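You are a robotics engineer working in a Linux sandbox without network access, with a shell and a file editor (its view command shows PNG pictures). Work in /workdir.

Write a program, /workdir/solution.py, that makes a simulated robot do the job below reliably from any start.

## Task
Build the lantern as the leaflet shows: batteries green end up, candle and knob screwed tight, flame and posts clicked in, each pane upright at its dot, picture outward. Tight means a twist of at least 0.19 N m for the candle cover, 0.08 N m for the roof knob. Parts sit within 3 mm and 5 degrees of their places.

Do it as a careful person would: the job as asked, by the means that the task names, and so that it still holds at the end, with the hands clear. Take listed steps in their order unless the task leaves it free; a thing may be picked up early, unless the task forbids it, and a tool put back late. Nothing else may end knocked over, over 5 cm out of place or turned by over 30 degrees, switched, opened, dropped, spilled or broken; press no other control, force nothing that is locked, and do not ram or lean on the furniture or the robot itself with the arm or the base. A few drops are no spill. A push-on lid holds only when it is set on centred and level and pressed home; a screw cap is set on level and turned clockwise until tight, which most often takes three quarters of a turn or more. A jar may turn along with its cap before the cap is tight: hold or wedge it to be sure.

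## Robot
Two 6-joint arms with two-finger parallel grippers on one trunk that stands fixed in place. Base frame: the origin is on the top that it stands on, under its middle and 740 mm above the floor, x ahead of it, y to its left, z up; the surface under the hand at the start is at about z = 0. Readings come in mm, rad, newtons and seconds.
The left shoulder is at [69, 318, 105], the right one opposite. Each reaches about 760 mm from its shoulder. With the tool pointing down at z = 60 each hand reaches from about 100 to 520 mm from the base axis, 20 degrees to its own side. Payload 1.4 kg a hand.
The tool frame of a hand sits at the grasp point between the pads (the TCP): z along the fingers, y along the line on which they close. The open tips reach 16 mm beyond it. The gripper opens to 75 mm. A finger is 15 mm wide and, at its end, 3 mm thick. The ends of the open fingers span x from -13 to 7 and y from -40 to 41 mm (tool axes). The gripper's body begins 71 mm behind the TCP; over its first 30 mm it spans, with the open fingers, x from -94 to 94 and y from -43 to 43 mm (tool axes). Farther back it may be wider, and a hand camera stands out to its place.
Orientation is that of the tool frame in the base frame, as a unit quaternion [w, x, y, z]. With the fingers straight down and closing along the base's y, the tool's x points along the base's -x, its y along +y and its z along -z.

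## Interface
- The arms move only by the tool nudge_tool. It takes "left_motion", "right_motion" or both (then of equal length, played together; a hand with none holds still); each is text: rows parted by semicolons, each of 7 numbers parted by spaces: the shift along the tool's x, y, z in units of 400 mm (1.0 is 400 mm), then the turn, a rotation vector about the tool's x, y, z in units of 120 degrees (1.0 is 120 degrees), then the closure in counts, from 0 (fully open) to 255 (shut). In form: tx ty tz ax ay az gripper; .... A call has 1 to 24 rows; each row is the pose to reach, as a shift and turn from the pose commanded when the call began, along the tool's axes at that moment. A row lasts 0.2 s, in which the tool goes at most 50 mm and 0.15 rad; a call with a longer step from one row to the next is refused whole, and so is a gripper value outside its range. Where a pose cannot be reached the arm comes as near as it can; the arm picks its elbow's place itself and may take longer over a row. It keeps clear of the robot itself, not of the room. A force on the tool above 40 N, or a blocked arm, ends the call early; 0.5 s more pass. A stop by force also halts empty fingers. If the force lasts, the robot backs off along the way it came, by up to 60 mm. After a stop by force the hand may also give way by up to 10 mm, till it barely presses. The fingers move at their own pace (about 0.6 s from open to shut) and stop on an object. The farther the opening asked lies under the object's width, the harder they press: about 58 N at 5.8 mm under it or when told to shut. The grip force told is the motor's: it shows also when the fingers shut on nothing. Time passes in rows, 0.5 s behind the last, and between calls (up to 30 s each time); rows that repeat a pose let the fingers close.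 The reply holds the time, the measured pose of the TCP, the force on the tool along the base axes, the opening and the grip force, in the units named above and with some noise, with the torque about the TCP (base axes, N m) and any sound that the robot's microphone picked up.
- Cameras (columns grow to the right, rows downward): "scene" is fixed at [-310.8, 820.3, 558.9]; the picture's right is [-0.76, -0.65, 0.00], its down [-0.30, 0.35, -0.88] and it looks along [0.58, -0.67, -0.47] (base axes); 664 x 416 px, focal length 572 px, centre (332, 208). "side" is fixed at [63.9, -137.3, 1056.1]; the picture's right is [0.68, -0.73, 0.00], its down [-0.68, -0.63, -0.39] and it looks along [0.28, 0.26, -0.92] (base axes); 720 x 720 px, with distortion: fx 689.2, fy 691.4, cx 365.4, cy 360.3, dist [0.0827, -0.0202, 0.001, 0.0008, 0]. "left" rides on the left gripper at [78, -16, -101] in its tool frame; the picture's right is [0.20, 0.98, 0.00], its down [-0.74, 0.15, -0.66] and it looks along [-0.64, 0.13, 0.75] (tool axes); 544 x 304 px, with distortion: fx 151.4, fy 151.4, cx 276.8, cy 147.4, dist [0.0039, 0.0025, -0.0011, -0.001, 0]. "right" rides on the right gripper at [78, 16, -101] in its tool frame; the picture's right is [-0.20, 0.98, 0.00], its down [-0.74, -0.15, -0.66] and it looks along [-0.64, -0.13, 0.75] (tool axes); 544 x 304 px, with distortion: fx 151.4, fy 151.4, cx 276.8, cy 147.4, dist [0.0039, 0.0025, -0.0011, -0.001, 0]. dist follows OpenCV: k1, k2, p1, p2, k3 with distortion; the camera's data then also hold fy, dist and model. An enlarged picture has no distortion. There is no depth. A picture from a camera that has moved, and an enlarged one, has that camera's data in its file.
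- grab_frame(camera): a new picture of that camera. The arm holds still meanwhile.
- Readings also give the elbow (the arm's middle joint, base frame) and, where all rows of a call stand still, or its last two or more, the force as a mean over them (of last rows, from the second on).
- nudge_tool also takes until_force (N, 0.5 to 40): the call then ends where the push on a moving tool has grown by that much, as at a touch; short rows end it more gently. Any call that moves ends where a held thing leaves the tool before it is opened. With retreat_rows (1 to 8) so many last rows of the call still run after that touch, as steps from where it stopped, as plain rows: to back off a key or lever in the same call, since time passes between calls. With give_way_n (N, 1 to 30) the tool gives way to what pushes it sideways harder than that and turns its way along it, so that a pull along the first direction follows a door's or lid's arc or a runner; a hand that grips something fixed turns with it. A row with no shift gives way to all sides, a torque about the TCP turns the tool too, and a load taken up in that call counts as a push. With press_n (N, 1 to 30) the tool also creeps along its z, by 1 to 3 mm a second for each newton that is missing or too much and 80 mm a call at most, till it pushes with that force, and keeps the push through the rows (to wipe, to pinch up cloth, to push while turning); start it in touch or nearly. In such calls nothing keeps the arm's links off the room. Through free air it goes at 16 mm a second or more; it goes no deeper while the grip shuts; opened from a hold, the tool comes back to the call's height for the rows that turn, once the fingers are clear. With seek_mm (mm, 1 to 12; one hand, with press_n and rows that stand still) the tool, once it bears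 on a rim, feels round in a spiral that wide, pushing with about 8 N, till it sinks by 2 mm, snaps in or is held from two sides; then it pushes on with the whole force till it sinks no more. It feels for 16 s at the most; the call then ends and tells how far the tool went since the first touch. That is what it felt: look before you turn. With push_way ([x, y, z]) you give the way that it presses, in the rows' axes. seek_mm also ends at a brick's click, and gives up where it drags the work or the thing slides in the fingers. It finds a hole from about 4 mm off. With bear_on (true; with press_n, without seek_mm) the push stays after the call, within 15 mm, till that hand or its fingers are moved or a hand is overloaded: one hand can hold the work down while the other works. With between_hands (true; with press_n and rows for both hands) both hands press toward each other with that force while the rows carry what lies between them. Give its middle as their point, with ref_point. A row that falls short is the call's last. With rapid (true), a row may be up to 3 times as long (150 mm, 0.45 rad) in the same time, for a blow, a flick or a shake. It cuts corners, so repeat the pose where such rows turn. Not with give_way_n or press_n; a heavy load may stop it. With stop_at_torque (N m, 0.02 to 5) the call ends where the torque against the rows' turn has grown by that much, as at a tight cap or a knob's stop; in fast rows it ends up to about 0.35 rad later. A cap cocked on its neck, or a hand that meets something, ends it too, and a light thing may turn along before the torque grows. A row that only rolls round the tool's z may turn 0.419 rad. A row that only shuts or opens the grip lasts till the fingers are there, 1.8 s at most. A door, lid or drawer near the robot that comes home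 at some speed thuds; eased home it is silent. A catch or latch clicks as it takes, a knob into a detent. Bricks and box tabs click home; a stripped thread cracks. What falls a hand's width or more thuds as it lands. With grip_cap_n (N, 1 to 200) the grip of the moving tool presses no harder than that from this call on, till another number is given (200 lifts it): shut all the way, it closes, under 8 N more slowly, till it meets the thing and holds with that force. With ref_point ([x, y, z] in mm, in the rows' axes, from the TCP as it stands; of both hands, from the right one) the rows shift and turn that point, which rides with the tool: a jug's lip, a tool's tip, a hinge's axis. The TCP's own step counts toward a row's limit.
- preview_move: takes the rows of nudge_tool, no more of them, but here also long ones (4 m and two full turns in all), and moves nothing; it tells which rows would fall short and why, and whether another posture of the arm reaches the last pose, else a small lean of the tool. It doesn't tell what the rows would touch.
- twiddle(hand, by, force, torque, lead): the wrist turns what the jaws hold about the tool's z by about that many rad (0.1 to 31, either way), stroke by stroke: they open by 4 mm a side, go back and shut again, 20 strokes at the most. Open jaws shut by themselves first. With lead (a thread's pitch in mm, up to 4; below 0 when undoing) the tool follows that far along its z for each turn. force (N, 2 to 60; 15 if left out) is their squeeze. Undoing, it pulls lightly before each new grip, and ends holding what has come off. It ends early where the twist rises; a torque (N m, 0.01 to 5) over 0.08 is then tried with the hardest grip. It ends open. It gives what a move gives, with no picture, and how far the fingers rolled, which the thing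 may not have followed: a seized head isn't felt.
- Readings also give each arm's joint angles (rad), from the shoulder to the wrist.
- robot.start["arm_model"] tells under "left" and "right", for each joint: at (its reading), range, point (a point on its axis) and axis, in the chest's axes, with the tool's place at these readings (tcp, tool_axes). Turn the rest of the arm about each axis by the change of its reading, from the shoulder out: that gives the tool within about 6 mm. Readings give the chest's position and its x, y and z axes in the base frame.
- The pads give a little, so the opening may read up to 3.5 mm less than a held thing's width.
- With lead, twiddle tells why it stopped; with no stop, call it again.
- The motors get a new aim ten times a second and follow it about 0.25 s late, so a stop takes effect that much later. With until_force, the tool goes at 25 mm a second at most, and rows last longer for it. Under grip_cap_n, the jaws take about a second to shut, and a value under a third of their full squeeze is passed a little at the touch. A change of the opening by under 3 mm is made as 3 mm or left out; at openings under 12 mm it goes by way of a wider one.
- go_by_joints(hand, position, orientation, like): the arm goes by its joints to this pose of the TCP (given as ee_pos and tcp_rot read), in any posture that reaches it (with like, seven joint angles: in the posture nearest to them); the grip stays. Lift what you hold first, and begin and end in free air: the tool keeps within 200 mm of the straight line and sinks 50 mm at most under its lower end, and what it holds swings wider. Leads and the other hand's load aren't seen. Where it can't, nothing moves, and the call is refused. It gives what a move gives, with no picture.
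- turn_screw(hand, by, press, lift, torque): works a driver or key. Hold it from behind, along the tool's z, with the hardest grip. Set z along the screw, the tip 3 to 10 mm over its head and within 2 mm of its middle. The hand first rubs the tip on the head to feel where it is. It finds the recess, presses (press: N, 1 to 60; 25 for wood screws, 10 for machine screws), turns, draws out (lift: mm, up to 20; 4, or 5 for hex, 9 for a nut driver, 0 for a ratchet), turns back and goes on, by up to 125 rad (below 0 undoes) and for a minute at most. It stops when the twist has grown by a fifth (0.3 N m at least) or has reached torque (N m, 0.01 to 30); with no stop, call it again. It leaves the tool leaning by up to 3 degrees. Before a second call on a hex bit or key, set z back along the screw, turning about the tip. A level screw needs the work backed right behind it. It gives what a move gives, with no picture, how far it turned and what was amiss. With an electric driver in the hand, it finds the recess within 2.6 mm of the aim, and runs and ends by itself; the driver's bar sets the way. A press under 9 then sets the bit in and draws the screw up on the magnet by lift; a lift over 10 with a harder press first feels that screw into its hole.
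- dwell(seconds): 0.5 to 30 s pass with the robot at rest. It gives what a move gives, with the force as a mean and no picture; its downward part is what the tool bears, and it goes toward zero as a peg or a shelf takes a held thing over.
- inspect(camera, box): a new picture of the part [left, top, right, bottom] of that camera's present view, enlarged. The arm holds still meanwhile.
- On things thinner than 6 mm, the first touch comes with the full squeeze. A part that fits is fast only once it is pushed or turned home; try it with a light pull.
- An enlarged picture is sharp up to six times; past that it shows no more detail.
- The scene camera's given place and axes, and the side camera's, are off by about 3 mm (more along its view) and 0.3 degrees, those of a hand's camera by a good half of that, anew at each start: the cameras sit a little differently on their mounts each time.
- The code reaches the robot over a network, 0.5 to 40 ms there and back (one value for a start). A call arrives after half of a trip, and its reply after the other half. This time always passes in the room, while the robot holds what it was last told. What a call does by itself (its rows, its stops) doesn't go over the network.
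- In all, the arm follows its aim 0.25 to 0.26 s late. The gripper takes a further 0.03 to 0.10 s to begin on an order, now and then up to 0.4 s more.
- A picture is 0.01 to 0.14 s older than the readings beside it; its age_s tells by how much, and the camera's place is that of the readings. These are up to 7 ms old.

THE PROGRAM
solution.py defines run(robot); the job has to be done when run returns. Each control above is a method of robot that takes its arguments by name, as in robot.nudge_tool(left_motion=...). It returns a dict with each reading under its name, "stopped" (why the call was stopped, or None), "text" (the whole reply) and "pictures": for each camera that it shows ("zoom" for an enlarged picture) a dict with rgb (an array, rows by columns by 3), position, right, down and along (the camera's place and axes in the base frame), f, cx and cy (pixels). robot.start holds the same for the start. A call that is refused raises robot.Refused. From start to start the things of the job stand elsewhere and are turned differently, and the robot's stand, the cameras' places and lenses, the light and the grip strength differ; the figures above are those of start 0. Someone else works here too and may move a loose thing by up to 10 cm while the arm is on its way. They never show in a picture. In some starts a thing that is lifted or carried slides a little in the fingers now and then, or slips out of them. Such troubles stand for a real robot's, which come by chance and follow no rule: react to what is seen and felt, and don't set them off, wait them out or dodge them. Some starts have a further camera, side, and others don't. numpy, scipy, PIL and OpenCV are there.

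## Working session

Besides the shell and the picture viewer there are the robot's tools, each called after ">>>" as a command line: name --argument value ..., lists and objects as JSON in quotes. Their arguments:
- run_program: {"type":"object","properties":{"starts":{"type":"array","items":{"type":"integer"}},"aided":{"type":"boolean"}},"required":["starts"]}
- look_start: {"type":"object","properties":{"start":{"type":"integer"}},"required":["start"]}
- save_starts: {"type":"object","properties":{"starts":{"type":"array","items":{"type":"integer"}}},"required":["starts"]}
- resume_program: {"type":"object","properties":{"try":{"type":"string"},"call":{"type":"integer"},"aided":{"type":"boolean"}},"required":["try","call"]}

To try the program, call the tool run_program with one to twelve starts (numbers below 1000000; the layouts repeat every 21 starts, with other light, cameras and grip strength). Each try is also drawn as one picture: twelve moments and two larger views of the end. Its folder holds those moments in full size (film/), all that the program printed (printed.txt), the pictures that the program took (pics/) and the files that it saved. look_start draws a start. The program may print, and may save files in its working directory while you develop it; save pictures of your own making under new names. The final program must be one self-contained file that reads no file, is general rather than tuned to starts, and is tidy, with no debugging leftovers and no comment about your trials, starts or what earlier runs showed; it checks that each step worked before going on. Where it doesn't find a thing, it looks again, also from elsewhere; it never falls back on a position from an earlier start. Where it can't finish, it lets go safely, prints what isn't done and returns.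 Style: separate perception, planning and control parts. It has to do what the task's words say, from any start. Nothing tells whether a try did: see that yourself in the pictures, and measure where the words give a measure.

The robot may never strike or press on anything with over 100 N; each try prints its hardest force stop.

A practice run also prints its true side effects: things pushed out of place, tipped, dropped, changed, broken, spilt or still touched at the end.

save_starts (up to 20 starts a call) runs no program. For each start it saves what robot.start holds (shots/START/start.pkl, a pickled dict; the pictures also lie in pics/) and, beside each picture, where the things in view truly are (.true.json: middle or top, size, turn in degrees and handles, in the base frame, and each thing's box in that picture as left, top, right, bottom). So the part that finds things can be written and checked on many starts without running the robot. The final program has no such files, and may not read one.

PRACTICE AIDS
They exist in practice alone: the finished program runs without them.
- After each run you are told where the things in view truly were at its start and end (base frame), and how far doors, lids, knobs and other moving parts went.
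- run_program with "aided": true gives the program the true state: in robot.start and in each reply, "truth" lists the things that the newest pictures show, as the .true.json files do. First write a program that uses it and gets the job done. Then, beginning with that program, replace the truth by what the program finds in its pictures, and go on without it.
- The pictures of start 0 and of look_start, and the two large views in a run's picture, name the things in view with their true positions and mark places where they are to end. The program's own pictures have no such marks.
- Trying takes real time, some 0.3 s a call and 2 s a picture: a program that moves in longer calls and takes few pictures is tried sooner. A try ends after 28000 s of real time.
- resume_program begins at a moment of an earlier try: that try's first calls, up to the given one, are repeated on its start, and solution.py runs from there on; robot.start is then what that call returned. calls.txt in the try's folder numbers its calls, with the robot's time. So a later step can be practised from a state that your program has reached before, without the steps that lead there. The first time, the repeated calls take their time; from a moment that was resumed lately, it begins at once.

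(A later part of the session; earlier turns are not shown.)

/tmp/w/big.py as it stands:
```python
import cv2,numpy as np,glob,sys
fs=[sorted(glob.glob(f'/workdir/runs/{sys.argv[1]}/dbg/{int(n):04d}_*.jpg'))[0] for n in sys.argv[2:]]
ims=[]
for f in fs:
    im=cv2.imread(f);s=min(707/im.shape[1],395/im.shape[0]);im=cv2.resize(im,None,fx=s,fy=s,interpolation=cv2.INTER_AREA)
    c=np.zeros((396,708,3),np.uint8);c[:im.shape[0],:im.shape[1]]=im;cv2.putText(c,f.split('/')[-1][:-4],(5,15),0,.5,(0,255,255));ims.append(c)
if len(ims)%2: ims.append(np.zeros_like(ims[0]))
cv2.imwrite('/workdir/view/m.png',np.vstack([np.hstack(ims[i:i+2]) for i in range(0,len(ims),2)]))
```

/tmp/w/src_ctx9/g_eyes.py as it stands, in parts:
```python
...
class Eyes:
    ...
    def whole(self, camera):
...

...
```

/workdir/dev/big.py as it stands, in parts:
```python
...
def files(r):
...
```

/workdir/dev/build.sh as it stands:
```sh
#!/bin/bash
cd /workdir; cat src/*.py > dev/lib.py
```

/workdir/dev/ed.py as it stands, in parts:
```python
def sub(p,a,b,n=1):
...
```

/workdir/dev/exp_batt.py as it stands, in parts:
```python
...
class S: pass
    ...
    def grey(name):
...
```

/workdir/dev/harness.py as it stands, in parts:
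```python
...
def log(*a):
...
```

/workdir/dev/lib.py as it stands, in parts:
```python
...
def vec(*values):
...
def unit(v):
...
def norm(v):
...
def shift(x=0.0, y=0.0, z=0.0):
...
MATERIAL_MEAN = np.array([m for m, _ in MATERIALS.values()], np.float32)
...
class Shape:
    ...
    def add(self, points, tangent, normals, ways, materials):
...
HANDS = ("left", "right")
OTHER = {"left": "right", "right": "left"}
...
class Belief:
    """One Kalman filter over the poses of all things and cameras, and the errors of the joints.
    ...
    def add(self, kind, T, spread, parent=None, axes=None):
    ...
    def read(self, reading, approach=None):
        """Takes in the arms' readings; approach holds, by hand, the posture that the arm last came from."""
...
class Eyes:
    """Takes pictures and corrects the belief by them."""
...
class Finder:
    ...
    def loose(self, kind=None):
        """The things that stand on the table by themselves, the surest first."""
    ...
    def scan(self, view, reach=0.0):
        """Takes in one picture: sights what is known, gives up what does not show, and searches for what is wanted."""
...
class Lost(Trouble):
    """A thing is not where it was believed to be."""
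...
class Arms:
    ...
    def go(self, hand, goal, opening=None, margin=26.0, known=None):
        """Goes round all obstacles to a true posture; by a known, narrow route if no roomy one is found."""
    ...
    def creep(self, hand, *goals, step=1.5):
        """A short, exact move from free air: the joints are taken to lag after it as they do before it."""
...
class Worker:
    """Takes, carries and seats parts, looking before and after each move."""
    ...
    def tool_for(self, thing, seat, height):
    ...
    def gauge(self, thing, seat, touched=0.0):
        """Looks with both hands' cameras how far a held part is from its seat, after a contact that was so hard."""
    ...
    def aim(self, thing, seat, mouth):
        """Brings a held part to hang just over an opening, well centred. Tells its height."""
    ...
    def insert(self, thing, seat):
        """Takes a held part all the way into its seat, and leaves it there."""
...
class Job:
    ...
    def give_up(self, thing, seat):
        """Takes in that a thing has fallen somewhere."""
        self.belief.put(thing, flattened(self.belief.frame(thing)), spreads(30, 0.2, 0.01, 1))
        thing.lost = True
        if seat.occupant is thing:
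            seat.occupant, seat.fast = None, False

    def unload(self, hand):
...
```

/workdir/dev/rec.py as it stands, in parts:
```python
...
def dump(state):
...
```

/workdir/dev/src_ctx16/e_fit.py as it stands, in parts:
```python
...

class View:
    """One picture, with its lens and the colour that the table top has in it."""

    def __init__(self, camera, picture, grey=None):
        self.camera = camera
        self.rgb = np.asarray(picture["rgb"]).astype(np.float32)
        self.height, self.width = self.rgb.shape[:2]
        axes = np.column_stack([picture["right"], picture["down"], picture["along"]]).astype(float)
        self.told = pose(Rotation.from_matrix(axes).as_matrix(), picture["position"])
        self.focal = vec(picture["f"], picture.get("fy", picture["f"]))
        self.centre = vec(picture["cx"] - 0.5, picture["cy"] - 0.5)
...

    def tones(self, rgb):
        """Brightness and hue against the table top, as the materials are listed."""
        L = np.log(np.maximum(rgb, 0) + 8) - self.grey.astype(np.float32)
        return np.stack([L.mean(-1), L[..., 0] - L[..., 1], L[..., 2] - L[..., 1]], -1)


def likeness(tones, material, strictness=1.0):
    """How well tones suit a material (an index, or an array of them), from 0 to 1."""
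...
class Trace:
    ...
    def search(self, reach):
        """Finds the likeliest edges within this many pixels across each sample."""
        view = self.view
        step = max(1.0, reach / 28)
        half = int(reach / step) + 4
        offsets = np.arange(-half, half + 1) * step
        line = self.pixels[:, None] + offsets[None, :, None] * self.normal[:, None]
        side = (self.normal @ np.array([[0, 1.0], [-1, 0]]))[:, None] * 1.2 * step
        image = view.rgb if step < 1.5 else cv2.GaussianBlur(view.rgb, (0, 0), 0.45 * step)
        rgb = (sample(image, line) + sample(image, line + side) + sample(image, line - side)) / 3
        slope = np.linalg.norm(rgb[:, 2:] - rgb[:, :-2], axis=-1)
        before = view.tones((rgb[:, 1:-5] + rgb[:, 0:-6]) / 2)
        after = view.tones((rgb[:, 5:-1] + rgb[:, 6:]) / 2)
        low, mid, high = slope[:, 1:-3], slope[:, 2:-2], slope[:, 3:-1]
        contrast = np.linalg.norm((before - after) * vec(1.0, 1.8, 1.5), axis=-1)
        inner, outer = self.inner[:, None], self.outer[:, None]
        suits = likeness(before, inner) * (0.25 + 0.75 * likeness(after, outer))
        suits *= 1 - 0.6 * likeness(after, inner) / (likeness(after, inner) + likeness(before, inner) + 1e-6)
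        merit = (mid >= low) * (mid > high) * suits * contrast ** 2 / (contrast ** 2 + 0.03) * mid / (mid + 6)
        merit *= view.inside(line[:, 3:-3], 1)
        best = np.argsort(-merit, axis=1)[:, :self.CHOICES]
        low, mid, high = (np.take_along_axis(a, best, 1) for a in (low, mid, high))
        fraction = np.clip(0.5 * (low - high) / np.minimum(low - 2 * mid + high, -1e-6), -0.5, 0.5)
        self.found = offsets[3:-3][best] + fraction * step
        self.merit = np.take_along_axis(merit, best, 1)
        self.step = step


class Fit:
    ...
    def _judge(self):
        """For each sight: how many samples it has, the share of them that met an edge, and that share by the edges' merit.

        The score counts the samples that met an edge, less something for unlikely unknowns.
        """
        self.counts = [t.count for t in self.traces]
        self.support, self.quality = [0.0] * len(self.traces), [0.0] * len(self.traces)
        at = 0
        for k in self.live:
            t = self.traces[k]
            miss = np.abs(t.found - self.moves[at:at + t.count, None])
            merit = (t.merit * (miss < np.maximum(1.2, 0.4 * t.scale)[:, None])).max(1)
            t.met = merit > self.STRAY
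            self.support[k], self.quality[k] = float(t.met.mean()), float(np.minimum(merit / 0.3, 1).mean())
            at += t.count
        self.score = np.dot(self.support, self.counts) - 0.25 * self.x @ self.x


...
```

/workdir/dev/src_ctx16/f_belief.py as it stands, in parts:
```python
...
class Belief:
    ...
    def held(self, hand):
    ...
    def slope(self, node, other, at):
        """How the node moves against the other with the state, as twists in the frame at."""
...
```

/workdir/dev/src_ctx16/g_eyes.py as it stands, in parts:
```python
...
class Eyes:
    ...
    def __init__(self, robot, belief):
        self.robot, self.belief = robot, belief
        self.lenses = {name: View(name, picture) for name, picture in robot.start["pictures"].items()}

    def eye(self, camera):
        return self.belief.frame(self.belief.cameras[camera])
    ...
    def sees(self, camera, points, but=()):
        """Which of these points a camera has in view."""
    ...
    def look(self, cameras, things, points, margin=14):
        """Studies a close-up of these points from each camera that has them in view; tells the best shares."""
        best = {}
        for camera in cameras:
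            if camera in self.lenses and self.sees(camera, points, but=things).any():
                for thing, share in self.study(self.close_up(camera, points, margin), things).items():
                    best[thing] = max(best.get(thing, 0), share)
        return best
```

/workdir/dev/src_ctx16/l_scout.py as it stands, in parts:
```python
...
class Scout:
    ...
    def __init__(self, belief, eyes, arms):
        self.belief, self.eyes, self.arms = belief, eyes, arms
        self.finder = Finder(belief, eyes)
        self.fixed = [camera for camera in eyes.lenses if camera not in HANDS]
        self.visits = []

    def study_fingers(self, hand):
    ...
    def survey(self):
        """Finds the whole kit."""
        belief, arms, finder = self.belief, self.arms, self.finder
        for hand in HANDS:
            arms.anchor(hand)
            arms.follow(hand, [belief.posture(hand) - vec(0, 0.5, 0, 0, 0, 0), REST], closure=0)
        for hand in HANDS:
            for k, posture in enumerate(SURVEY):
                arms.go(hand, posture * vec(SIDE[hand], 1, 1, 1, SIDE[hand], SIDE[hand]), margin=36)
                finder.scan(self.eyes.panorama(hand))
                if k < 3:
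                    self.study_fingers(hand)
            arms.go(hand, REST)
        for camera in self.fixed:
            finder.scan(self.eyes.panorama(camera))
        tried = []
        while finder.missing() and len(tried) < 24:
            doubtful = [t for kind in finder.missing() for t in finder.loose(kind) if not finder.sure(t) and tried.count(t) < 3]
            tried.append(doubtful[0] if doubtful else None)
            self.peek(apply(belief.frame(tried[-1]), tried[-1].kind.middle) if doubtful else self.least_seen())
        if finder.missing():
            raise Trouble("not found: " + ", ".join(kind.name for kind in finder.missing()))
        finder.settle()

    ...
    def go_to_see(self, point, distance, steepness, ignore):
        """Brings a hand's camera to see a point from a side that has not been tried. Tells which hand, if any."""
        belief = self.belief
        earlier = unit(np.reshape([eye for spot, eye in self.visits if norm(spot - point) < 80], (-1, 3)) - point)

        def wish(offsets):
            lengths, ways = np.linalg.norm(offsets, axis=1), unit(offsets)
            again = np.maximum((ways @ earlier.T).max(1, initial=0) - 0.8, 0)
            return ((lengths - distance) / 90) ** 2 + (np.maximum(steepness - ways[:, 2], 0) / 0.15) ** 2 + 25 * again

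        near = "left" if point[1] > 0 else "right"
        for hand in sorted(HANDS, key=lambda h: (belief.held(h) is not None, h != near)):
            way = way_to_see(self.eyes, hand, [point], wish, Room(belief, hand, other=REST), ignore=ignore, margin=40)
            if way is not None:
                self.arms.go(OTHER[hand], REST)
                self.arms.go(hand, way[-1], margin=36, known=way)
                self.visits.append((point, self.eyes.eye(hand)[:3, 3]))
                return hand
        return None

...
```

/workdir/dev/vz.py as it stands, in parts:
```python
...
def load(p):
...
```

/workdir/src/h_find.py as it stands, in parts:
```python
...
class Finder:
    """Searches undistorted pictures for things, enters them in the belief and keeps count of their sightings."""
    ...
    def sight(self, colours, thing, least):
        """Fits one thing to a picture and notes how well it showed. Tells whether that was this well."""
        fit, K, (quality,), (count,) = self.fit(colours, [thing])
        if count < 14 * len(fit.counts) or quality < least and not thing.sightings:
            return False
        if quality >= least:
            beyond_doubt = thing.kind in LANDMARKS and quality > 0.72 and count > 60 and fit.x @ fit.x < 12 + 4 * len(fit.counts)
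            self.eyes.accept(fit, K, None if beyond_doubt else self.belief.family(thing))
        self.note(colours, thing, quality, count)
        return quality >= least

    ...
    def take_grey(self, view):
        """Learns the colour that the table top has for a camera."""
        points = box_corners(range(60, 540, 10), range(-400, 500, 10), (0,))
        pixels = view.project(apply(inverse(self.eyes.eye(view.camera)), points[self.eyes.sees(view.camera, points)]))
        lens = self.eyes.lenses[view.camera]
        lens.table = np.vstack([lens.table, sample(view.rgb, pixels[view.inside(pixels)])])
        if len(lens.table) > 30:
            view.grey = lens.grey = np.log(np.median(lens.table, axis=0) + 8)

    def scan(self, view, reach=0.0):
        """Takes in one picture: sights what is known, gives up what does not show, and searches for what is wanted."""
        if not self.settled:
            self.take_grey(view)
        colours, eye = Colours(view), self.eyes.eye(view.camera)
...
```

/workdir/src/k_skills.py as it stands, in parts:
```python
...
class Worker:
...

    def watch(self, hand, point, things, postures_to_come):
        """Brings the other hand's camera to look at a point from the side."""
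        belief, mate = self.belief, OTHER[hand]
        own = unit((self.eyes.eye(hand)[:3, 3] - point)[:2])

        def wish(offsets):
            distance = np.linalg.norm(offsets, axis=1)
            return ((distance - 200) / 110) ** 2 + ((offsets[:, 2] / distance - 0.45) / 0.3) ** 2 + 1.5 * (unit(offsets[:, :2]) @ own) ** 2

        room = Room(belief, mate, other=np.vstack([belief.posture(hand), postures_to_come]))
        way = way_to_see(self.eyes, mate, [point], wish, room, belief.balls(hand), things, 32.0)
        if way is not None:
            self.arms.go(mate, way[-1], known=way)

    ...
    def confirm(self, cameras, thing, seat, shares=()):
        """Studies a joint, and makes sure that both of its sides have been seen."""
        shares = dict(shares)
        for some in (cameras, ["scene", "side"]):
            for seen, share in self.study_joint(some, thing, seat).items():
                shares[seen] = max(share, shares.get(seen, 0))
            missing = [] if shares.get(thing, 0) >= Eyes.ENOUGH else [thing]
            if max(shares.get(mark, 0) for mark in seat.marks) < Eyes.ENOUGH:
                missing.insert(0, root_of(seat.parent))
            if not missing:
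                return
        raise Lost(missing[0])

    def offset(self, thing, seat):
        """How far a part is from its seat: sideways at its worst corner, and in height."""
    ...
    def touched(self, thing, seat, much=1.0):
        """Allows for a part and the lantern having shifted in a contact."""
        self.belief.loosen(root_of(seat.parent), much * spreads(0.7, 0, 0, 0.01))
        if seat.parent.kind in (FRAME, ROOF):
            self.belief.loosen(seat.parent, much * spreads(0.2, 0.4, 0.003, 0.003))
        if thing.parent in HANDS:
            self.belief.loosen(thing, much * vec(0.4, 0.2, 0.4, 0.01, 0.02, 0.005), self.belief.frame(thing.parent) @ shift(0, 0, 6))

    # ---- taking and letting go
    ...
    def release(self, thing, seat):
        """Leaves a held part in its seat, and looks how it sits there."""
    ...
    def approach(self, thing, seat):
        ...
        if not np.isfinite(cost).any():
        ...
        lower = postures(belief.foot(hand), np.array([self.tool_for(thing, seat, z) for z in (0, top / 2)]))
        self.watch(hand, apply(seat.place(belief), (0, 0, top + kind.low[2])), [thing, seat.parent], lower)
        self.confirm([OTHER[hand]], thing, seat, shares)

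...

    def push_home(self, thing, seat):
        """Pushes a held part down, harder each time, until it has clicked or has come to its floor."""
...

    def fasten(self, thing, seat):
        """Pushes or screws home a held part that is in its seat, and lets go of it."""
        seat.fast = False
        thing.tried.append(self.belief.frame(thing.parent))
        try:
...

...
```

```bash
cd /workdir && cat src/j_control.py; grep -n "def way_to_see" -A42 src/i_plan.py; grep -n "class Thing" -A25 src/f_belief.py; grep -n "class Seat" -A22 src/i_plan.py
```

```text
# ============================================================================
# Control: moving the arms
# ============================================================================

class Trouble(Exception):
    """A step did not go as it should."""

    mended = False


class Lost(Trouble):
    """A thing is not where it was believed to be."""

    WORDS = "is not where it was expected"

    def __init__(self, thing):
        super().__init__(f"the {thing.kind.name} {self.WORDS}")
        self.thing = thing


class Dropped(Lost):
    """A thing has slipped out of the fingers."""

    WORDS = "has slipped out of the fingers"


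class Stranded(Lost):
    """No move helps a thing on from where it is believed to be."""

    WORDS = "cannot be brought to its seat from where it is"


def quaternion_of(T):
    x, y, z, w = Rotation.from_matrix(T[:3, :3]).as_quat()
    return [w, x, y, z]


class Arms:
    """Sends motions, given in true poses and postures, and keeps the belief's readings up to date."""

    def __init__(self, robot, belief):
        self.robot, self.belief = robot, belief
        self.reply, self.clicks = robot.start, 0
        self.aim = {hand: belief.q[hand].copy() for hand in HANDS}
        self.sag = {hand: np.zeros(6) for hand in HANDS}
        self.closure = {hand: 0 for hand in HANDS}
        self.adrift = {hand: True for hand in HANDS}

    def _take(self, reply, approach=None):
        self.reply = reply
        self.belief.read(reply, approach)
        self.clicks += any(sound in reply["text"].partition("heard")[2] for sound in ("snap", "click"))
        return reply

    def play(self, hand, aims, closure=None):
        """Plays rows of read postures, with more between them where they lie far apart. Tells why it stopped early, or None."""
        closure, steps = self.closure[hand] if closure is None else closure, [self.aim[hand]]
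        for aim in np.clip(aims, JOINT_LOW + 0.004, JOINT_HIGH - 0.004):
            count = math.ceil(max(gap_between(*link_frames(arm_foot(hand), np.array([steps[-1], aim]))[-1]) / vec(47, 0.143)))
            steps += list(np.linspace(steps[-1], aim, count + 2 if count > 1 else 2)[1:])
        for at in range(1, len(steps), 24):
            chunk = np.array(steps[at:at + 24])
            back = inverse(tool_pose(arm_foot(hand), self.aim[hand]))
            rows = ["%.6f %.6f %.6f %.6f %.6f %.6f %d" % (*twist_of(back @ T) / np.repeat([400, 120 * DEG], 3), closure)
                    for T in link_frames(arm_foot(hand), chunk)[-1]]
            reply = self.robot.nudge_tool(**{hand + "_motion": "; ".join(rows)})
            trail = np.vstack([self.belief.q[hand], chunk])
            apart = np.abs(trail - chunk[-1]) > 0.012
            last = len(trail) - 1 - np.argmax(apart[::-1], axis=0)
            came = np.where(apart.any(0), trail[last, np.arange(6)], self.belief.q[hand])
            self._take(reply, None if reply["stopped"] else {hand: came})
            self.closure[hand], self.aim[hand] = closure, chunk[-1]
            stopped = reply["stopped"] or ("out of reach" if "out of reach" in reply["text"] else None)
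            if stopped:
                self.aim[hand], self.adrift[hand] = self.belief.q[hand].copy(), True
            if "the robot's body" in reply["text"]:
                self.belief.wariness = min(self.belief.wariness + 2.5, 10)
            self.feel_loads()
            if stopped:
                return stopped
        return None

    def squeeze(self, hand):
        return self.reply[hand + "_grip_force"]

    def gentle(self, hand):
        """Whether the fingers have been told less than to shut."""
        return self.closure[hand] < 255

    def feel_loads(self):
        """Makes sure that the fingers still stand on what they are believed to hold."""
        for hand in HANDS:
            held = self.belief.held(hand)
            if held and (self.squeeze(hand) < 3 if self.gentle(hand) else self.belief.opening[hand] < max(held.kind.width - 7, 0.25)):
                raise Dropped(held)

    def anchor(self, hand):
        """Makes the commanded pose known again, in free air, after the robot has changed it by itself."""
        if self.adrift[hand]:
            q = np.clip(self.belief.q[hand], JOINT_LOW + 0.02, JOINT_HIGH - 0.02)
            T = tool_pose(arm_foot(hand), q)
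            try:
                self._take(self.robot.go_by_joints(hand=hand, position=T[:3, 3].tolist(), orientation=quaternion_of(T)))
            except self.robot.Refused:
                pass
            self.aim[hand], self.adrift[hand] = q, False

    def paced(self, hand, path, pace=1.0):
        """Rows along straight joins of read postures, easing in and out and slowing at corners."""
        rows = []
        for a, b in zip(path, path[1:]):
            tools = link_frames(arm_foot(hand), np.linspace(a, b, 9))[-1]
            need = max(max(d / 44, turn / 0.135) for d, turn in (gap_between(A, B) for A, B in zip(tools, tools[1:]))) * 8
            need = max(need, np.abs(b - a).max() / 0.17) / pace
            speeds = np.ones(1) if need < 0.5 else np.concatenate([[0.55], np.ones(max(math.ceil(need - 0.95), 0)), [0.4]])
            rows += [a + share * (b - a) for share in np.cumsum(speeds) / speeds.sum()]
        return rows

    def follow(self, hand, path, closure=None, pace=1.0):
        """Goes from where the arm is through these true postures."""
        aims = [self.aim[hand]] + [self.belief.reading_for(hand, q) + self.sag[hand] for q in path]
        stopped = self.play(hand, self.paced(hand, aims, pace), closure)
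        if stopped:
            raise Trouble(f"the {hand} arm was stopped on its way: {stopped}")

    def go(self, hand, goal, opening=None, margin=26.0, known=None):
        """Goes round all obstacles to a true posture; by a known, narrow route if no roomy one is found."""
        belief = self.belief
        if opening is None and travel(belief.posture(hand), goal) < 1:
            return
        room = Room(belief, hand, max(belief.opening[hand], opening or 0))
        for share in (1.0, 0.6, 0.3):
            path = known if share < 0.5 and known is not None else route(room, belief.posture(hand), goal, margin * share)
            if path is not None:
                self.anchor(hand)
                return self.follow(hand, path[1:], None if opening is None else closure_for(opening), 0.5 + share / 2)
        raise Trouble(f"no free way for the {hand} arm")

    def postures_for(self, hand, tools):
        Q = eased_postures(self.belief.foot(hand), tools, self.belief.joint_error(hand))
        if np.isnan(Q).any():
            raise Trouble(f"out of the {hand} arm's reach")
        return Q

    def aims_for(self, hand, tools):
        return np.array([self.belief.reading_for(hand, q) for q in self.postures_for(hand, tools)]) + self.sag[hand]

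    def line(self, hand, *goals, step=14.0, kept=0.0):
        """Moves the tool straight through true poses, by so many mm a row; each joint's command keeps up to so much of its lead."""
        self.anchor(hand)
        tools = [self.belief.frame(hand)]
        for goal in goals:
            distance, angle = gap_between(tools[-1], goal)
            count = max(1, math.ceil(max(distance / step, angle / 0.1)))
            tools += [blend(tools[-1], goal, (k + 1) / count) for k in range(count)]
        lead = self.aim[hand] - self.belief.q[hand] - self.sag[hand]
        kept = np.clip(lead, -kept, kept)
        return self.play(hand, self.aims_for(hand, tools[1:]) + np.linspace(lead, kept, len(tools))[1:])

    def creep(self, hand, *goals, step=1.5):
        """A short, exact move from free air: the joints are taken to lag after it as they do before it."""
        return self.line(hand, *goals, step=step, kept=0.012)

    def hover(self, hand, *goals, step=14.0):
        """Moves straight through free air."""
        stopped = self.line(hand, *goals, step=step)
        if stopped == "out of reach" and gap_between(self.belief.frame(hand), goals[-1])[0] < 8:
            return
        if stopped:
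            raise Trouble(f"the {hand} hand was stopped: {stopped}")
        self.learn_sag(hand)

    def learn_sag(self, hand):
        """Takes in how far the arm, at rest in free air, stays behind its command beyond what friction explains."""
        lag = self.aim[hand] - self.belief.q[hand] - self.sag[hand]
        self.sag[hand] = np.clip(self.sag[hand] + lag - 0.8 * np.clip(lag, -0.007, 0.007), -0.04, 0.04)

    def press(self, hand, point, newtons):
        """Pushes down at a point, from where the arm is."""
        self.anchor(hand)
        lead = bends(self.belief.foot(hand), self.belief.posture(hand)[None], point, newtons)[0]
        aim = self.belief.q[hand] + self.sag[hand] + lead
        return self.play(hand, self.paced(hand, [self.aim[hand], aim], 0.25) + [aim])

    def swing(self, hand, tools, point, newtons=0.0):
        """Follows tool poses while pushing down at a point."""
        self.anchor(hand)
        foot = self.belief.foot(hand)
        return self.play(hand, self.aims_for(hand, tools) + bends(foot, self.postures_for(hand, tools), point, newtons))

    def relax(self, hand):
        """Takes the command back to where the arm is."""
        self.anchor(hand)
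        self.play(hand, self.paced(hand, [self.aim[hand], self.belief.q[hand] + self.sag[hand]], 0.6))

    def set_opening(self, hand, opening):
        self.play(hand, [self.aim[hand]], closure_for(opening))


def closure_for(opening):
    return int(round(255 * (1 - np.clip(opening / FULL_OPENING, 0, 1))))
235:def way_to_see(eyes, hand, points, wish, room, screens=((), ()), ignore=(), margin=30.0):
236-    """A route to a posture from which a hand's camera sees the points, or None; wish(offsets of the eye) gives each place's cost.
237-
238-    screens holds further balls that block the view.
239-    """
240-    belief, lens = eyes.belief, eyes.lenses[hand]
241-    now = belief.posture(hand)
242-    Q = np.vstack([now, VIEW_POSTURES])
243-    mount = inverse(belief.frame(hand)) @ eyes.eye(hand)
244-    cameras = link_frames(room.foot, Q)[-1] @ mount
245-    middle = np.mean(points, axis=0)
246-    local = np.einsum("nji,nj->ni", cameras[:, :3, :3], middle - cameras[:, :3, 3])
247-    cost = wish(cameras[:, :3, 3] - middle) + travel(Q, now) / 900 + 0.8 * (1 - unit(local)[:, 2]) + 0.25
248-    cost[0] -= 0.45
249-    order = np.flatnonzero(lens.inside(lens.project(local), 35))
250-    order = order[np.argsort(cost[order])[:900]]
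251-    own = [(inverse(mount) @ shift(0, side * FULL_OPENING / 2, 0), FINGER_KINDS[side].shape.solids, 9.0) for side in (-1, 1)]
252-    order = order[~hidden(local[order], own + [(inverse(mount), PALM, 12.0)])]
253-    things = [(belief.frame(t), t.kind.shape.solids) for t in belief.things if t.parent not in HANDS and t not in ignore]
254-    for point in points:
255-        bodies = [(shift(*-point) @ T, solids, 1.0) for T, solids in things]
256-        balls = np.reshape(screens[0], (-1, 3)) - point, np.asarray(screens[1], float)
257-        cost[order] += 3.0 / len(points) * hidden(cameras[order, :3, 3] - point, bodies, balls)
258-    Q, barred = Q[order[np.argsort(cost[order])]], 0
259-    while len(Q) and barred < 6:
260-        free = Q[:60][room.clearance(Q[:60]) >= margin]
261-        if not len(free):
262-            Q = Q[60:]
263-        elif (way := route(room, now, free[0], 15.0)) is None:
264-            Q, barred = Q[travel(Q, free[0]) > 200], barred + 1
265-        else:
266-            return way
267-    return None
268-
269-
270-class Seat:
271-    """Where a part belongs: its pose on a parent, and how it is made fast there.
272-
273-    mouths are the heights over that pose at which it enters an opening, the highest first, and play is how
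274-    well it has to be aimed at them; marks are the things that show where the seat is; twist, in N m, and
275-    pitch are for a thread.
276-    """
277-
7:class Thing:
8-    """Something with an uncertain pose on its parent: a hand, another thing, or the table (None)."""
9-
10-    def __init__(self, kind, local, parent=None):
11-        self.kind, self.local, self.parent = kind, local, parent
12-        self.slot, self.sightings, self.votes = None, [], np.zeros(4)
13-        self.lost, self.fixed, self.tried, self.home = False, False, [], None
14-
15-
16-def root_of(thing):
17-    return thing if thing is None or thing.parent is None or thing.parent in HANDS else root_of(thing.parent)
18-
19-
20-def spreads(sideways=0.0, upward=0.0, tilt=0.0, yaw=0.0):
21-    return vec(sideways, sideways, upward, tilt, tilt, yaw)
22-
23-
24-class Belief:
25-    """One Kalman filter over the poses of all things and cameras, and the errors of the joints.
26-
27-    A joint's error is the sum of: an offset, a bend under weight, play taken up by weight, play
28-    taken up by the last motion, and two leftovers that fade as the joint moves far or a little.
29-    """
30-
31-    JOINT_SPREADS = np.array([[0.045] * 6, [0, 0.002, 0.002, 0.01, 0.01, 0], [0, 0.004, 0.004, 0.004, 0.003, 0.002],
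32-                              [0.001] + [0.0007] * 5, [0.0035] * 6, [0.0013] + [0.0008] * 5])
270:class Seat:
271-    """Where a part belongs: its pose on a parent, and how it is made fast there.
272-
273-    mouths are the heights over that pose at which it enters an opening, the highest first, and play is how
274-    well it has to be aimed at them; marks are the things that show where the seat is; twist, in N m, and
275-    pitch are for a thread.
276-    """
277-
278-    def __init__(self, kind, parent, local, mouths=(0.0,), play=1.0, marks=(), clicks=False, twist=0.0, pitch=0.0, name=None):
279-        self.kind, self.name, self.parent, self.local = kind, name or kind.name, parent, local
280-        self.mouths, self.play, self.marks = mouths, play, list(marks)
281-        self.clicks, self.twist, self.pitch = clicks, twist, pitch
282-        self.push = 33.0 if clicks else 50 * twist
283-        self.occupant, self.fast, self.moves = None, False, []
284-
285-    def place(self, belief):
286-        return belief.frame(self.parent) @ self.local
287-
288-
289-def open_for(kind):
290-    return min(kind.width + 18, FULL_OPENING)
291-
292-
```

```bash
cd /workdir && python - <<'E'
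import sys,cv2,numpy as np
sys.path.insert(0,'dev')
from big import files
r='071_start247';F=files(r)
L=[int(l.split()[0]) for l in open(f'runs/{r}/calls.txt') if 'inspect' in l and 'left' in l]
print(len(L),L[0],L[-1]); print(open(f'runs/{r}/calls.txt').read().split('\n')[10][:200])
if not L:
    L=[n for n in F if np.median(cv2.imread(F[n]))>215]
    print(len(L))
A=[]
for n in L[54::max(1,(len(L)-54)//30)][:30]:
    i=cv2.resize(cv2.imread(F[n])[::-1,::-1].copy(),(320,180),interpolation=cv2.INTER_AREA);cv2.putText(i,str(n),(4,18),0,0.6,(0,0,255),2);A.append(i)
A+=[A[0]*0]*(-len(A)%5);cv2.imwrite('view/m.png',np.vstack([np.hstack(A[k:k+5]) for k in range(0,len(A),5)]))
E
```

```text
Traceback (most recent call last):
  File "<stdin>", line 6, in <module>
IndexError: list index out of range
```

View /workdir/view/m.png

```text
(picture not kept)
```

```bash
cd /workdir && python - <<'E'
import sys,cv2,numpy as np,pickle
sys.path.insert(0,'dev')
from big import files
r='071_start247';F=files(r)
L=[n for n in F if (cv2.imread(F[n]).min(2)>250).mean()>0.12]
print(len(L),len(F));pickle.dump(L,open('/tmp/L247.pkl','wb'))
A=[]
for n in L[40::max(1,(len(L)-40)//30)][:30]:
    i=cv2.resize(cv2.imread(F[n])[::-1,::-1].copy(),(320,180),interpolation=cv2.INTER_AREA);cv2.putText(i,str(n),(4,18),0,0.6,(0,0,255),2);A.append(i)
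A+=[A[0]*0]*(-len(A)%5);cv2.imwrite('view/m.png',np.vstack([np.hstack(A[k:k+5]) for k in range(0,len(A),5)]))
E
```

```text
1170 1503
```

View /workdir/view/m.png

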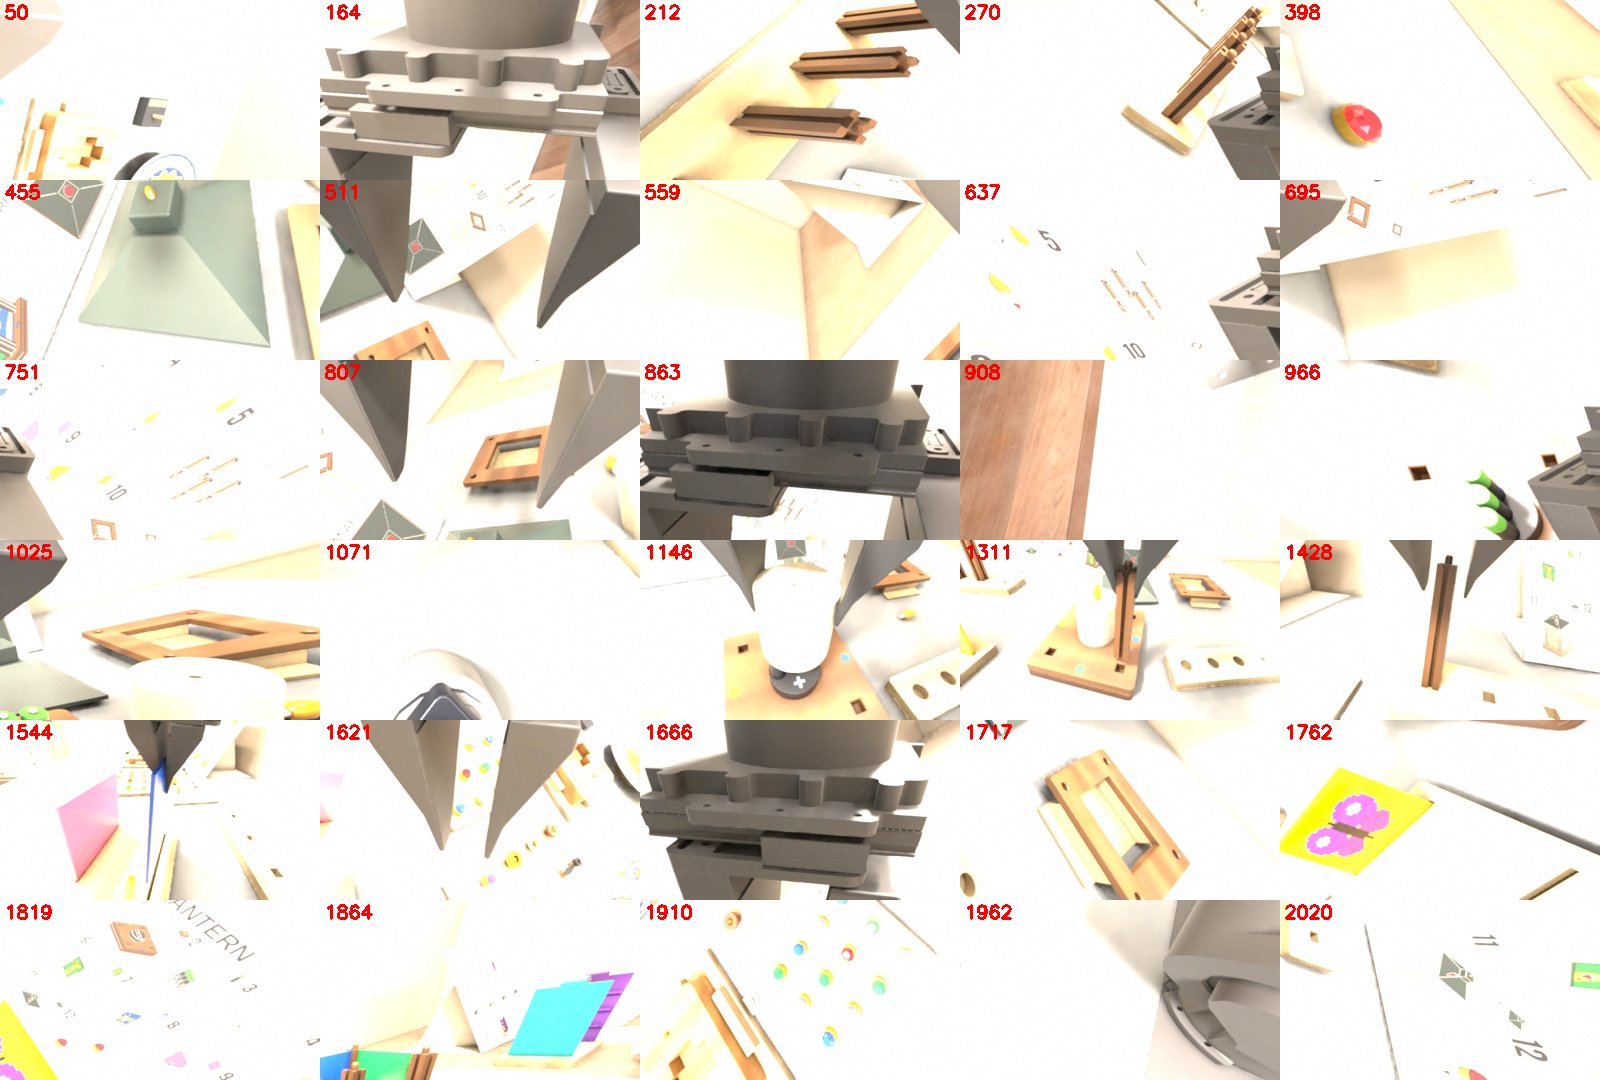

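```bash
cd /workdir && cat dev/ed.py && cat > /tmp/e1.py <<'E'
import sys;sys.path.insert(0,'dev')
from ed import sub
e='src/e_fit.py'
sub(e,'''class View:
    """One picture, with its lens and the colour that the table top has in it."""
''','''WHITE = 247.0


class View:
    """One picture, with its lens and the colour that the table top has in it."""
''')
sub(e,'''    def tones(self, rgb):
        """Brightness and hue against the table top, as the materials are listed."""
        L = np.log(np.maximum(rgb, 0) + 8) - self.grey.astype(np.float32)
''','''    def dazzled(self):
        """Whether the camera is so overexposed that light things and the table top all come out white."""
        return self.grey.max() > math.log(WHITE + 8)

    def tones(self, rgb, material=None):
        """Brightness and hue against the table top, as the materials are listed; washed-out colours are read as suits a material."""
        L = np.log(np.maximum(rgb, 0) + 8) - self.grey.astype(np.float32)
        if material is not None and self.dazzled():
            hue = MATERIAL_MEAN[material][..., [1, 0, 2]] * (1, 0, 1)
            L = np.where(rgb > WHITE, (L - hue).max(-1, keepdims=True) + hue, L)
''')
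sub(e,'''        before = view.tones((rgb[:, 1:-5] + rgb[:, 0:-6]) / 2)
        after = view.tones((rgb[:, 5:-1] + rgb[:, 6:]) / 2)
        low, mid, high = slope[:, 1:-3], slope[:, 2:-2], slope[:, 3:-1]
        contrast = np.linalg.norm((before - after) * vec(1.0, 1.8, 1.5), axis=-1)
        inner, outer = self.inner[:, None], self.outer[:, None]
        suits = likeness(before, inner) * (0.25 + 0.75 * likeness(after, outer))
        suits *= 1 - 0.6 * likeness(after, inner) / (likeness(after, inner) + likeness(before, inner) + 1e-6)
''','''        before, after = (rgb[:, 1:-5] + rgb[:, 0:-6]) / 2, (rgb[:, 5:-1] + rgb[:, 6:]) / 2
        low, mid, high = slope[:, 1:-3], slope[:, 2:-2], slope[:, 3:-1]
        contrast = np.linalg.norm((view.tones(before) - view.tones(after)) * vec(1.0, 1.8, 1.5), axis=-1)
        within, beyond, spill = (likeness(view.tones(colours, material[:, None]), material[:, None])
                                 for colours, material in ((before, self.inner), (after, self.outer), (after, self.inner)))
        suits = within * (0.25 + 0.75 * beyond) * (1 - 0.6 * spill / (spill + within + 1e-6))
''')
sub(e,'''        self.step = step

''','''        self.step, self.blank = step, int((rgb > WHITE - 6).all((1, 2)).sum()) * view.dazzled()

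''')
sub(e,'''        The score counts the samples that met an edge, less something for unlikely unknowns.
''','''        Samples in a washed-out part of a picture count little. The score counts the samples that met an edge,
        less something for unlikely unknowns.
''')
sub(e,'''            t.met = merit > self.STRAY
            self.support[k], self.quality[k] = float(t.met.mean()), float(np.minimum(merit / 0.3, 1).mean())
''','''            t.met, self.counts[k] = merit > self.STRAY, t.count - 3 * t.blank // 4
            self.support[k], self.quality[k] = (float(each.sum()) / self.counts[k] for each in (t.met, np.minimum(merit / 0.3, 1)))
''')
g='src/g_eyes.py'
sub(g,'''        self.lenses = {name: View(name, picture) for name, picture in robot.start["pictures"].items()}
''','''        self.lenses = {name: View(name, picture) for name, picture in robot.start["pictures"].items()}
        self.fixed = [camera for camera in self.lenses if camera not in HANDS]
''')
sub(g,'''        """Studies a close-up of these points from each camera that has them in view; tells the best shares."""
        best = {}
        for camera in cameras:
            if camera in self.lenses and self.sees(camera, points, but=things).any():
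''','''        """Studies a close-up of these points from each camera that has them in view; tells the best shares.

        The fixed cameras stand in for a dazzled one that does not show the first of the things.
        """
        best, dazzled = {}, any(self.lenses[camera].dazzled() for camera in cameras)
        for camera in dict.fromkeys(cameras + self.fixed):
            wanted = camera in cameras or dazzled and best.get(things[0], 0) < self.ENOUGH
            if wanted and self.sees(camera, points, but=things).any():
''')
h='src/h_find.py'
sub(h,'''        """Learns the colour that the table top has for a camera."""''','''        """Learns the colour that the table top has for a camera; a dazzled one takes the hue from the darkest."""''')
sub(h,'''            view.grey = lens.grey = np.log(np.median(lens.table, axis=0) + 8)
''','''            lens.grey = np.log(np.median(lens.table, axis=0) + 8)
        if lens.dazzled():
            darkest = min((other.grey for other in self.eyes.lenses.values()), key=max)
            lens.grey = darkest + (lens.grey - darkest).max()
        view.grey = lens.grey
''')
sub(h,'''quality < least and not thing.sightings:''','''quality < least and (not thing.sightings or colours.view.dazzled()):''')
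l='src/l_scout.py'
sub(l,'''        self.finder = Finder(belief, eyes)
        self.fixed = [camera for camera in eyes.lenses if camera not in HANDS]
        self.visits = []
''','''        self.finder, self.visits = Finder(belief, eyes), []
''')
s=open(l).read().replace('in self.fixed:','in self.eyes.fixed:');open(l,'w').write(s)
sub(l,'''(belief.held(h) is not None, h != near)''','''(belief.held(h) is not None, self.eyes.lenses[h].dazzled(), h != near)''')
k='src/k_skills.py'
sub(k,'''for some in (cameras, ["scene", "side"]):''','''for some in (cameras, self.eyes.fixed):''')
sub(k,'''    def watch(self, hand, point, things, postures_to_come):
        """Brings the other hand's camera to look at a point from the side."""
        belief, mate = self.belief, OTHER[hand]
        own = unit((self.eyes.eye(hand)[:3, 3] - point)[:2])

        def wish(offsets):
            distance = np.linalg.norm(offsets, axis=1)
            return ((distance - 200) / 110) ** 2 + ((offsets[:, 2] / distance - 0.45) / 0.3) ** 2 + 1.5 * (unit(offsets[:, :2]) @ own) ** 2
''','''    def watch(self, hand, point, things, postures_to_come, earlier=()):
        """Brings the other hand's camera to look at a point from the side, and not from where it has looked earlier."""
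        belief, mate = self.belief, OTHER[hand]
        own = unit((self.eyes.eye(hand)[:3, 3] - point)[:2])

        def wish(offsets):
            cost = ((np.linalg.norm(offsets, axis=1) - 200) / 110) ** 2 + ((unit(offsets)[:, 2] - 0.45) / 0.3) ** 2
            return cost + 1.5 * (unit(offsets[:, :2]) @ own) ** 2 + 12 * staleness(offsets, np.reshape(earlier, (-1, 3)) - point)
''')
sub(k,'''[thing, seat.parent], lower)
        self.confirm([OTHER[hand]], thing, seat, shares)''','''[thing, seat.parent], lower, seat.lookouts[-2:])
        seat.lookouts.append(self.eyes.eye(OTHER[hand])[:3, 3])
        self.confirm([OTHER[hand]], thing, seat, shares)''')
sub(k,'''    def push_home(self, thing, seat):''','''    def on_rim(self, thing, seat):
        """Whether a part that has to click in has not, and is still so high that it might topple if it were let go."""
        return seat.clicks and self.arms.clicks == self.clicks_before and self.offset(thing, seat)[1] > 5.3

    def push_home(self, thing, seat):''')
sub(k,'''            if stopped:
                break
        return False

    def fasten''','''            if stopped or newtons > 12 and self.on_rim(thing, seat):
                break
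        return False

    def fasten''')
sub(k,'''        seat.fast = False
        thing.tried''','''        seat.occupant, seat.fast = None, False
        thing.tried''')
sub(k,'''            if thing.parent in HANDS:
                self.release(thing, seat)
''','''            if thing.parent in HANDS and not self.on_rim(thing, seat):
                self.release(thing, seat)
        if thing.parent in HANDS:
            raise Lost(thing)
''')
i='src/i_plan.py'
sub(i,'''        self.occupant, self.fast, self.moves = None, False, []''','''        self.occupant, self.fast, self.moves, self.lookouts = None, False, [], []''')
sub(i,'''def way_to_see(''','''def staleness(offsets, earlier):
    """How much a look at a point from each of these offsets would repeat one from the earlier offsets."""
    return np.maximum((unit(offsets) @ unit(earlier).T).max(1, initial=0) - 0.8, 0)


def way_to_see(''')
sub(l,'''        earlier = unit(np.reshape([eye for spot, eye in self.visits if norm(spot - point) < 80], (-1, 3)) - point)

        def wish(offsets):
            lengths, ways = np.linalg.norm(offsets, axis=1), unit(offsets)
            again = np.maximum((ways @ earlier.T).max(1, initial=0) - 0.8, 0)
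            return ((lengths - distance) / 90) ** 2 + (np.maximum(steepness - ways[:, 2], 0) / 0.15) ** 2 + 25 * again
''','''        earlier = np.reshape([eye for spot, eye in self.visits if norm(spot - point) < 80], (-1, 3)) - point

        def wish(offsets):
            lengths, flatness = np.linalg.norm(offsets, axis=1), np.maximum(steepness - unit(offsets)[:, 2], 0)
            return ((lengths - distance) / 90) ** 2 + (flatness / 0.15) ** 2 + 25 * staleness(offsets, earlier)
''')
E
python /tmp/e1.py; grep -n "\.look(" src/*.py | cut -c1-150; grep -n "\.met\b" src/*.py dev/*.py | grep -v final; grep -n "def jolt" -A32 src/f_belief.py
```

```text
def sub(p,a,b,n=1):
    p='/workdir/'+p;s=open(p).read();assert a in s,(p,a);open(p,'w').write(s.replace(a,b,n))
def between(p,a,b,new):
    """replace from the start of a up to (not including) b; b=None: to the end"""
    p='/workdir/'+p;s=open(p).read();i=s.index(a);j=len(s) if b is None else s.index(b,i+1);open(p,'w').write(s[:i]+new+s[j:])
src/k_skills.py:30:        shares = self.eyes.look(cameras, [thing] + posts, self.outline(thing))
src/k_skills.py:52:        return self.eyes.look(cameras, [thing] + seat.marks, points, 10)
src/k_skills.py:122:            self.eyes.look([hand], [thing], self.outline(thing))
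src/k_skills.py:155:        self.eyes.look([hand], [thing], self.outline(thing))
src/k_skills.py:200:            if self.eyes.look([OTHER[hand], hand], [thing], self.outline(thing), 25).get(thing, 0) >= least:
src/k_skills.py:337:        self.eyes.look([hand], [thing], self.outline(thing))
src/k_skills.py:356:        self.eyes.look([hand], [thing], self.outline(thing))
src/l_scout.py:83:            if hand and self.eyes.look([hand], [thing, thing.parent], apply(T, thing.kind.points), 30).get(thing, 0) >= 0.5:
src/e_fit.py:237:            t.met, self.counts[k] = merit > self.STRAY, t.count - 3 * t.blank // 4
src/e_fit.py:238:            self.support[k], self.quality[k] = (float(each.sum()) / self.counts[k] for each in (t.met, np.minimum(merit / 0.3, 1)))
dev/lib.py:865:            t.met = merit > self.STRAY
dev/lib.py:866:            self.support[k], self.quality[k] = float(t.met.mean()), float(np.minimum(merit / 0.3, 1).mean())
dev/tg.py:20:            out.append((s,c,t.kind.name,fit.support[0],tr.count,m.mean(),a,o,tr.inner,tr.met))
188:    def jolt(self, thing, much=1.0):
189-        """Allows for a thing having slid in the fingers, or with all that it is part of over the table."""
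190-        root = root_of(thing)
191-        if root.parent in HANDS:
192-            self.loosen(root, much * vec(4, 0.5, 4, 0.04, 0.16, 0.03), self.frame(root.parent) @ shift(0, 0, 6))
193-        else:
194-            self.loosen(root, much * spreads(6, 0, 0, 0.1))
195-
196-    def slip(self, thing, depth, angle=0.0):
197-        """Supposes that a held thing has slid down and turned between the pads by about so much."""
198-        down = -self.frame(thing.parent)[2, :3] * (1, 0, 1)
199-        thing.local = about(vec(0, 0, 6), turn_y(angle)) @ shift(*down * depth) @ thing.local
200-        self.jolt(thing)
201-
202-    def unsettle(self, thing):
203-        """Allows for a thing leaning in its seat."""
204-        self.loosen(thing, spreads(0.8, 2, 0.09, 0.05))
205-
206-    def shake(self, hand):
207-        """Allows for an arm being off by more than usual in this posture."""
208-        at = self.joint_slots[hand].start + 24 + np.arange(6)
209-        self.P[at, at] += 0.012 ** 2
210-
211-    def turn(self, thing, T):
212-        """Counts a thing's own axes as turned by T."""
213-        A = adjoint(inverse(T))
214-        thing.local = thing.local @ T
215-        self.P[thing.slot] = A @ self.P[thing.slot]
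216-        self.P[:, thing.slot] = self.P[:, thing.slot] @ A.T
217-
218-    def pin(self, thing, other, axes, spread):
219-        """Takes in that a thing's pose against the other is right within this spread (infinite where unknown)."""
220-        known = np.isfinite(spread)
```

```bash
cd /workdir && cat > dev/glare.py <<'E'
exec(open('/workdir/dev/whole.py').read())
import json,numpy as np
MODES={240:{'right':2.7},241:{'left':2.7},242:{'scene':2.7,'side':2.7},243:{'left':1.95},246:{'right':2.2},245:'rim',248:'rim'}
_run=run
class Glare:
    def __init__(s,r,g):
        s.r=r;s.g=g;s.Refused=r.Refused;s.start=r.start
        for c,p in s.start['pictures'].items(): s.lift(c,p)
    def lift(s,c,p):
        if c in s.g: p['rgb']=np.clip(np.asarray(p['rgb'],np.float32)*s.g[c],0,255).astype(np.uint8)
    def inspect(s,**k):
        o=s.r.inspect(**k);s.lift(k['camera'],o['pictures']['zoom']);return o
    def __getattr__(s,n): return getattr(s.r,n)
def run(robot):
    mode=None
    for n,m in MODES.items():
        if np.allclose(json.load(open(f'/workdir/dev/keys/{n}.json'))['position'],robot.start['pictures']['scene']['position'],atol=0.3): mode=m
    log('MODE',mode)
    if mode=='rim':
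        _enter=lib.Worker.enter;done=set()
        def enter(self,thing,seat,mouth):
            if seat.name in('post 1','post 4','flame') and seat.name not in done:
                done.add(seat.name);h=self.aim(thing,seat,mouth);log('INJECT',seat.name);S=lib.shift(3,2.5,0)
                self.arms.creep(thing.parent,S@self.tool_for(thing,seat,h),S@self.tool_for(thing,seat,mouth-4.5));self.gauge(thing,seat,1);return
            _enter(self,thing,seat,mouth)
        lib.Worker.enter=enter
    elif mode: robot=Glare(robot,mode)
    _run(robot)
E
mkdir -p dev/keys; for n in 240 241 242 243 245 246 248 249 250; do cp runs/071_start$n/pics/000_scene.json dev/keys/$n.json; done
dev/build.sh && python dev/final.py && cp dev/glare.py solution.py; cd /tmp && python - <<'E'
import sys;sys.path.insert(0,'/workdir/dev')
import lib,pickle,glob,numpy as np
f=sorted(glob.glob('/workdir/shots/*/start.pkl'));print(len(f))
class R: pass
r=R();r.start=pickle.load(open(f[0],'rb'))
p=r.start['pictures']['scene'];p['rgb']=np.clip(p['rgb']*2.6,0,255).astype(np.uint8)
b=lib.Belief(r.start);e=lib.Eyes(r,b);F=lib.Finder(b,e);lib.trace=lambda *a:None
F.scan(e.lenses['scene']);print(e.lenses['scene'].dazzled(),np.exp(e.lenses['scene'].grey),[(t.kind.name,t.sightings[0][1:]) for t in F.loose()])
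print(sorted(int(np.median(p['rgb'][...,0])) for g in f for p in pickle.load(open(g,'rb'))['pictures'].values())[-8:])
E
```

```text
unused global _ 191
unused global _ 192
3236 lines; longest 140 ; over 140: 0
39
False [239.82226562 231.33984375 216.        ] [('knob', (np.float64(0.8454274794101831), np.int64(46))), ('roof', (np.float64(0.8388513987054079), np.int64(74))), ('battery', (np.float64(0.817447933924776), np.int64(61))), ('pane rack', (np.float64(0.8103415753883025), np.int64(230))), ('base', (np.float64(0.789251215757641), np.int64(64))), ('top frame', (np.float64(0.748075985425008), np.int64(47))), ('battery', (np.float64(0.6959298739407985), np.int64(61))), ('bar', (np.float64(0.6829839025889736), np.int64(41))), ('battery', (np.float64(0.652945855015725), np.int64(47)))]
[152, 153, 156, 158, 158, 163, 192, 194]
```

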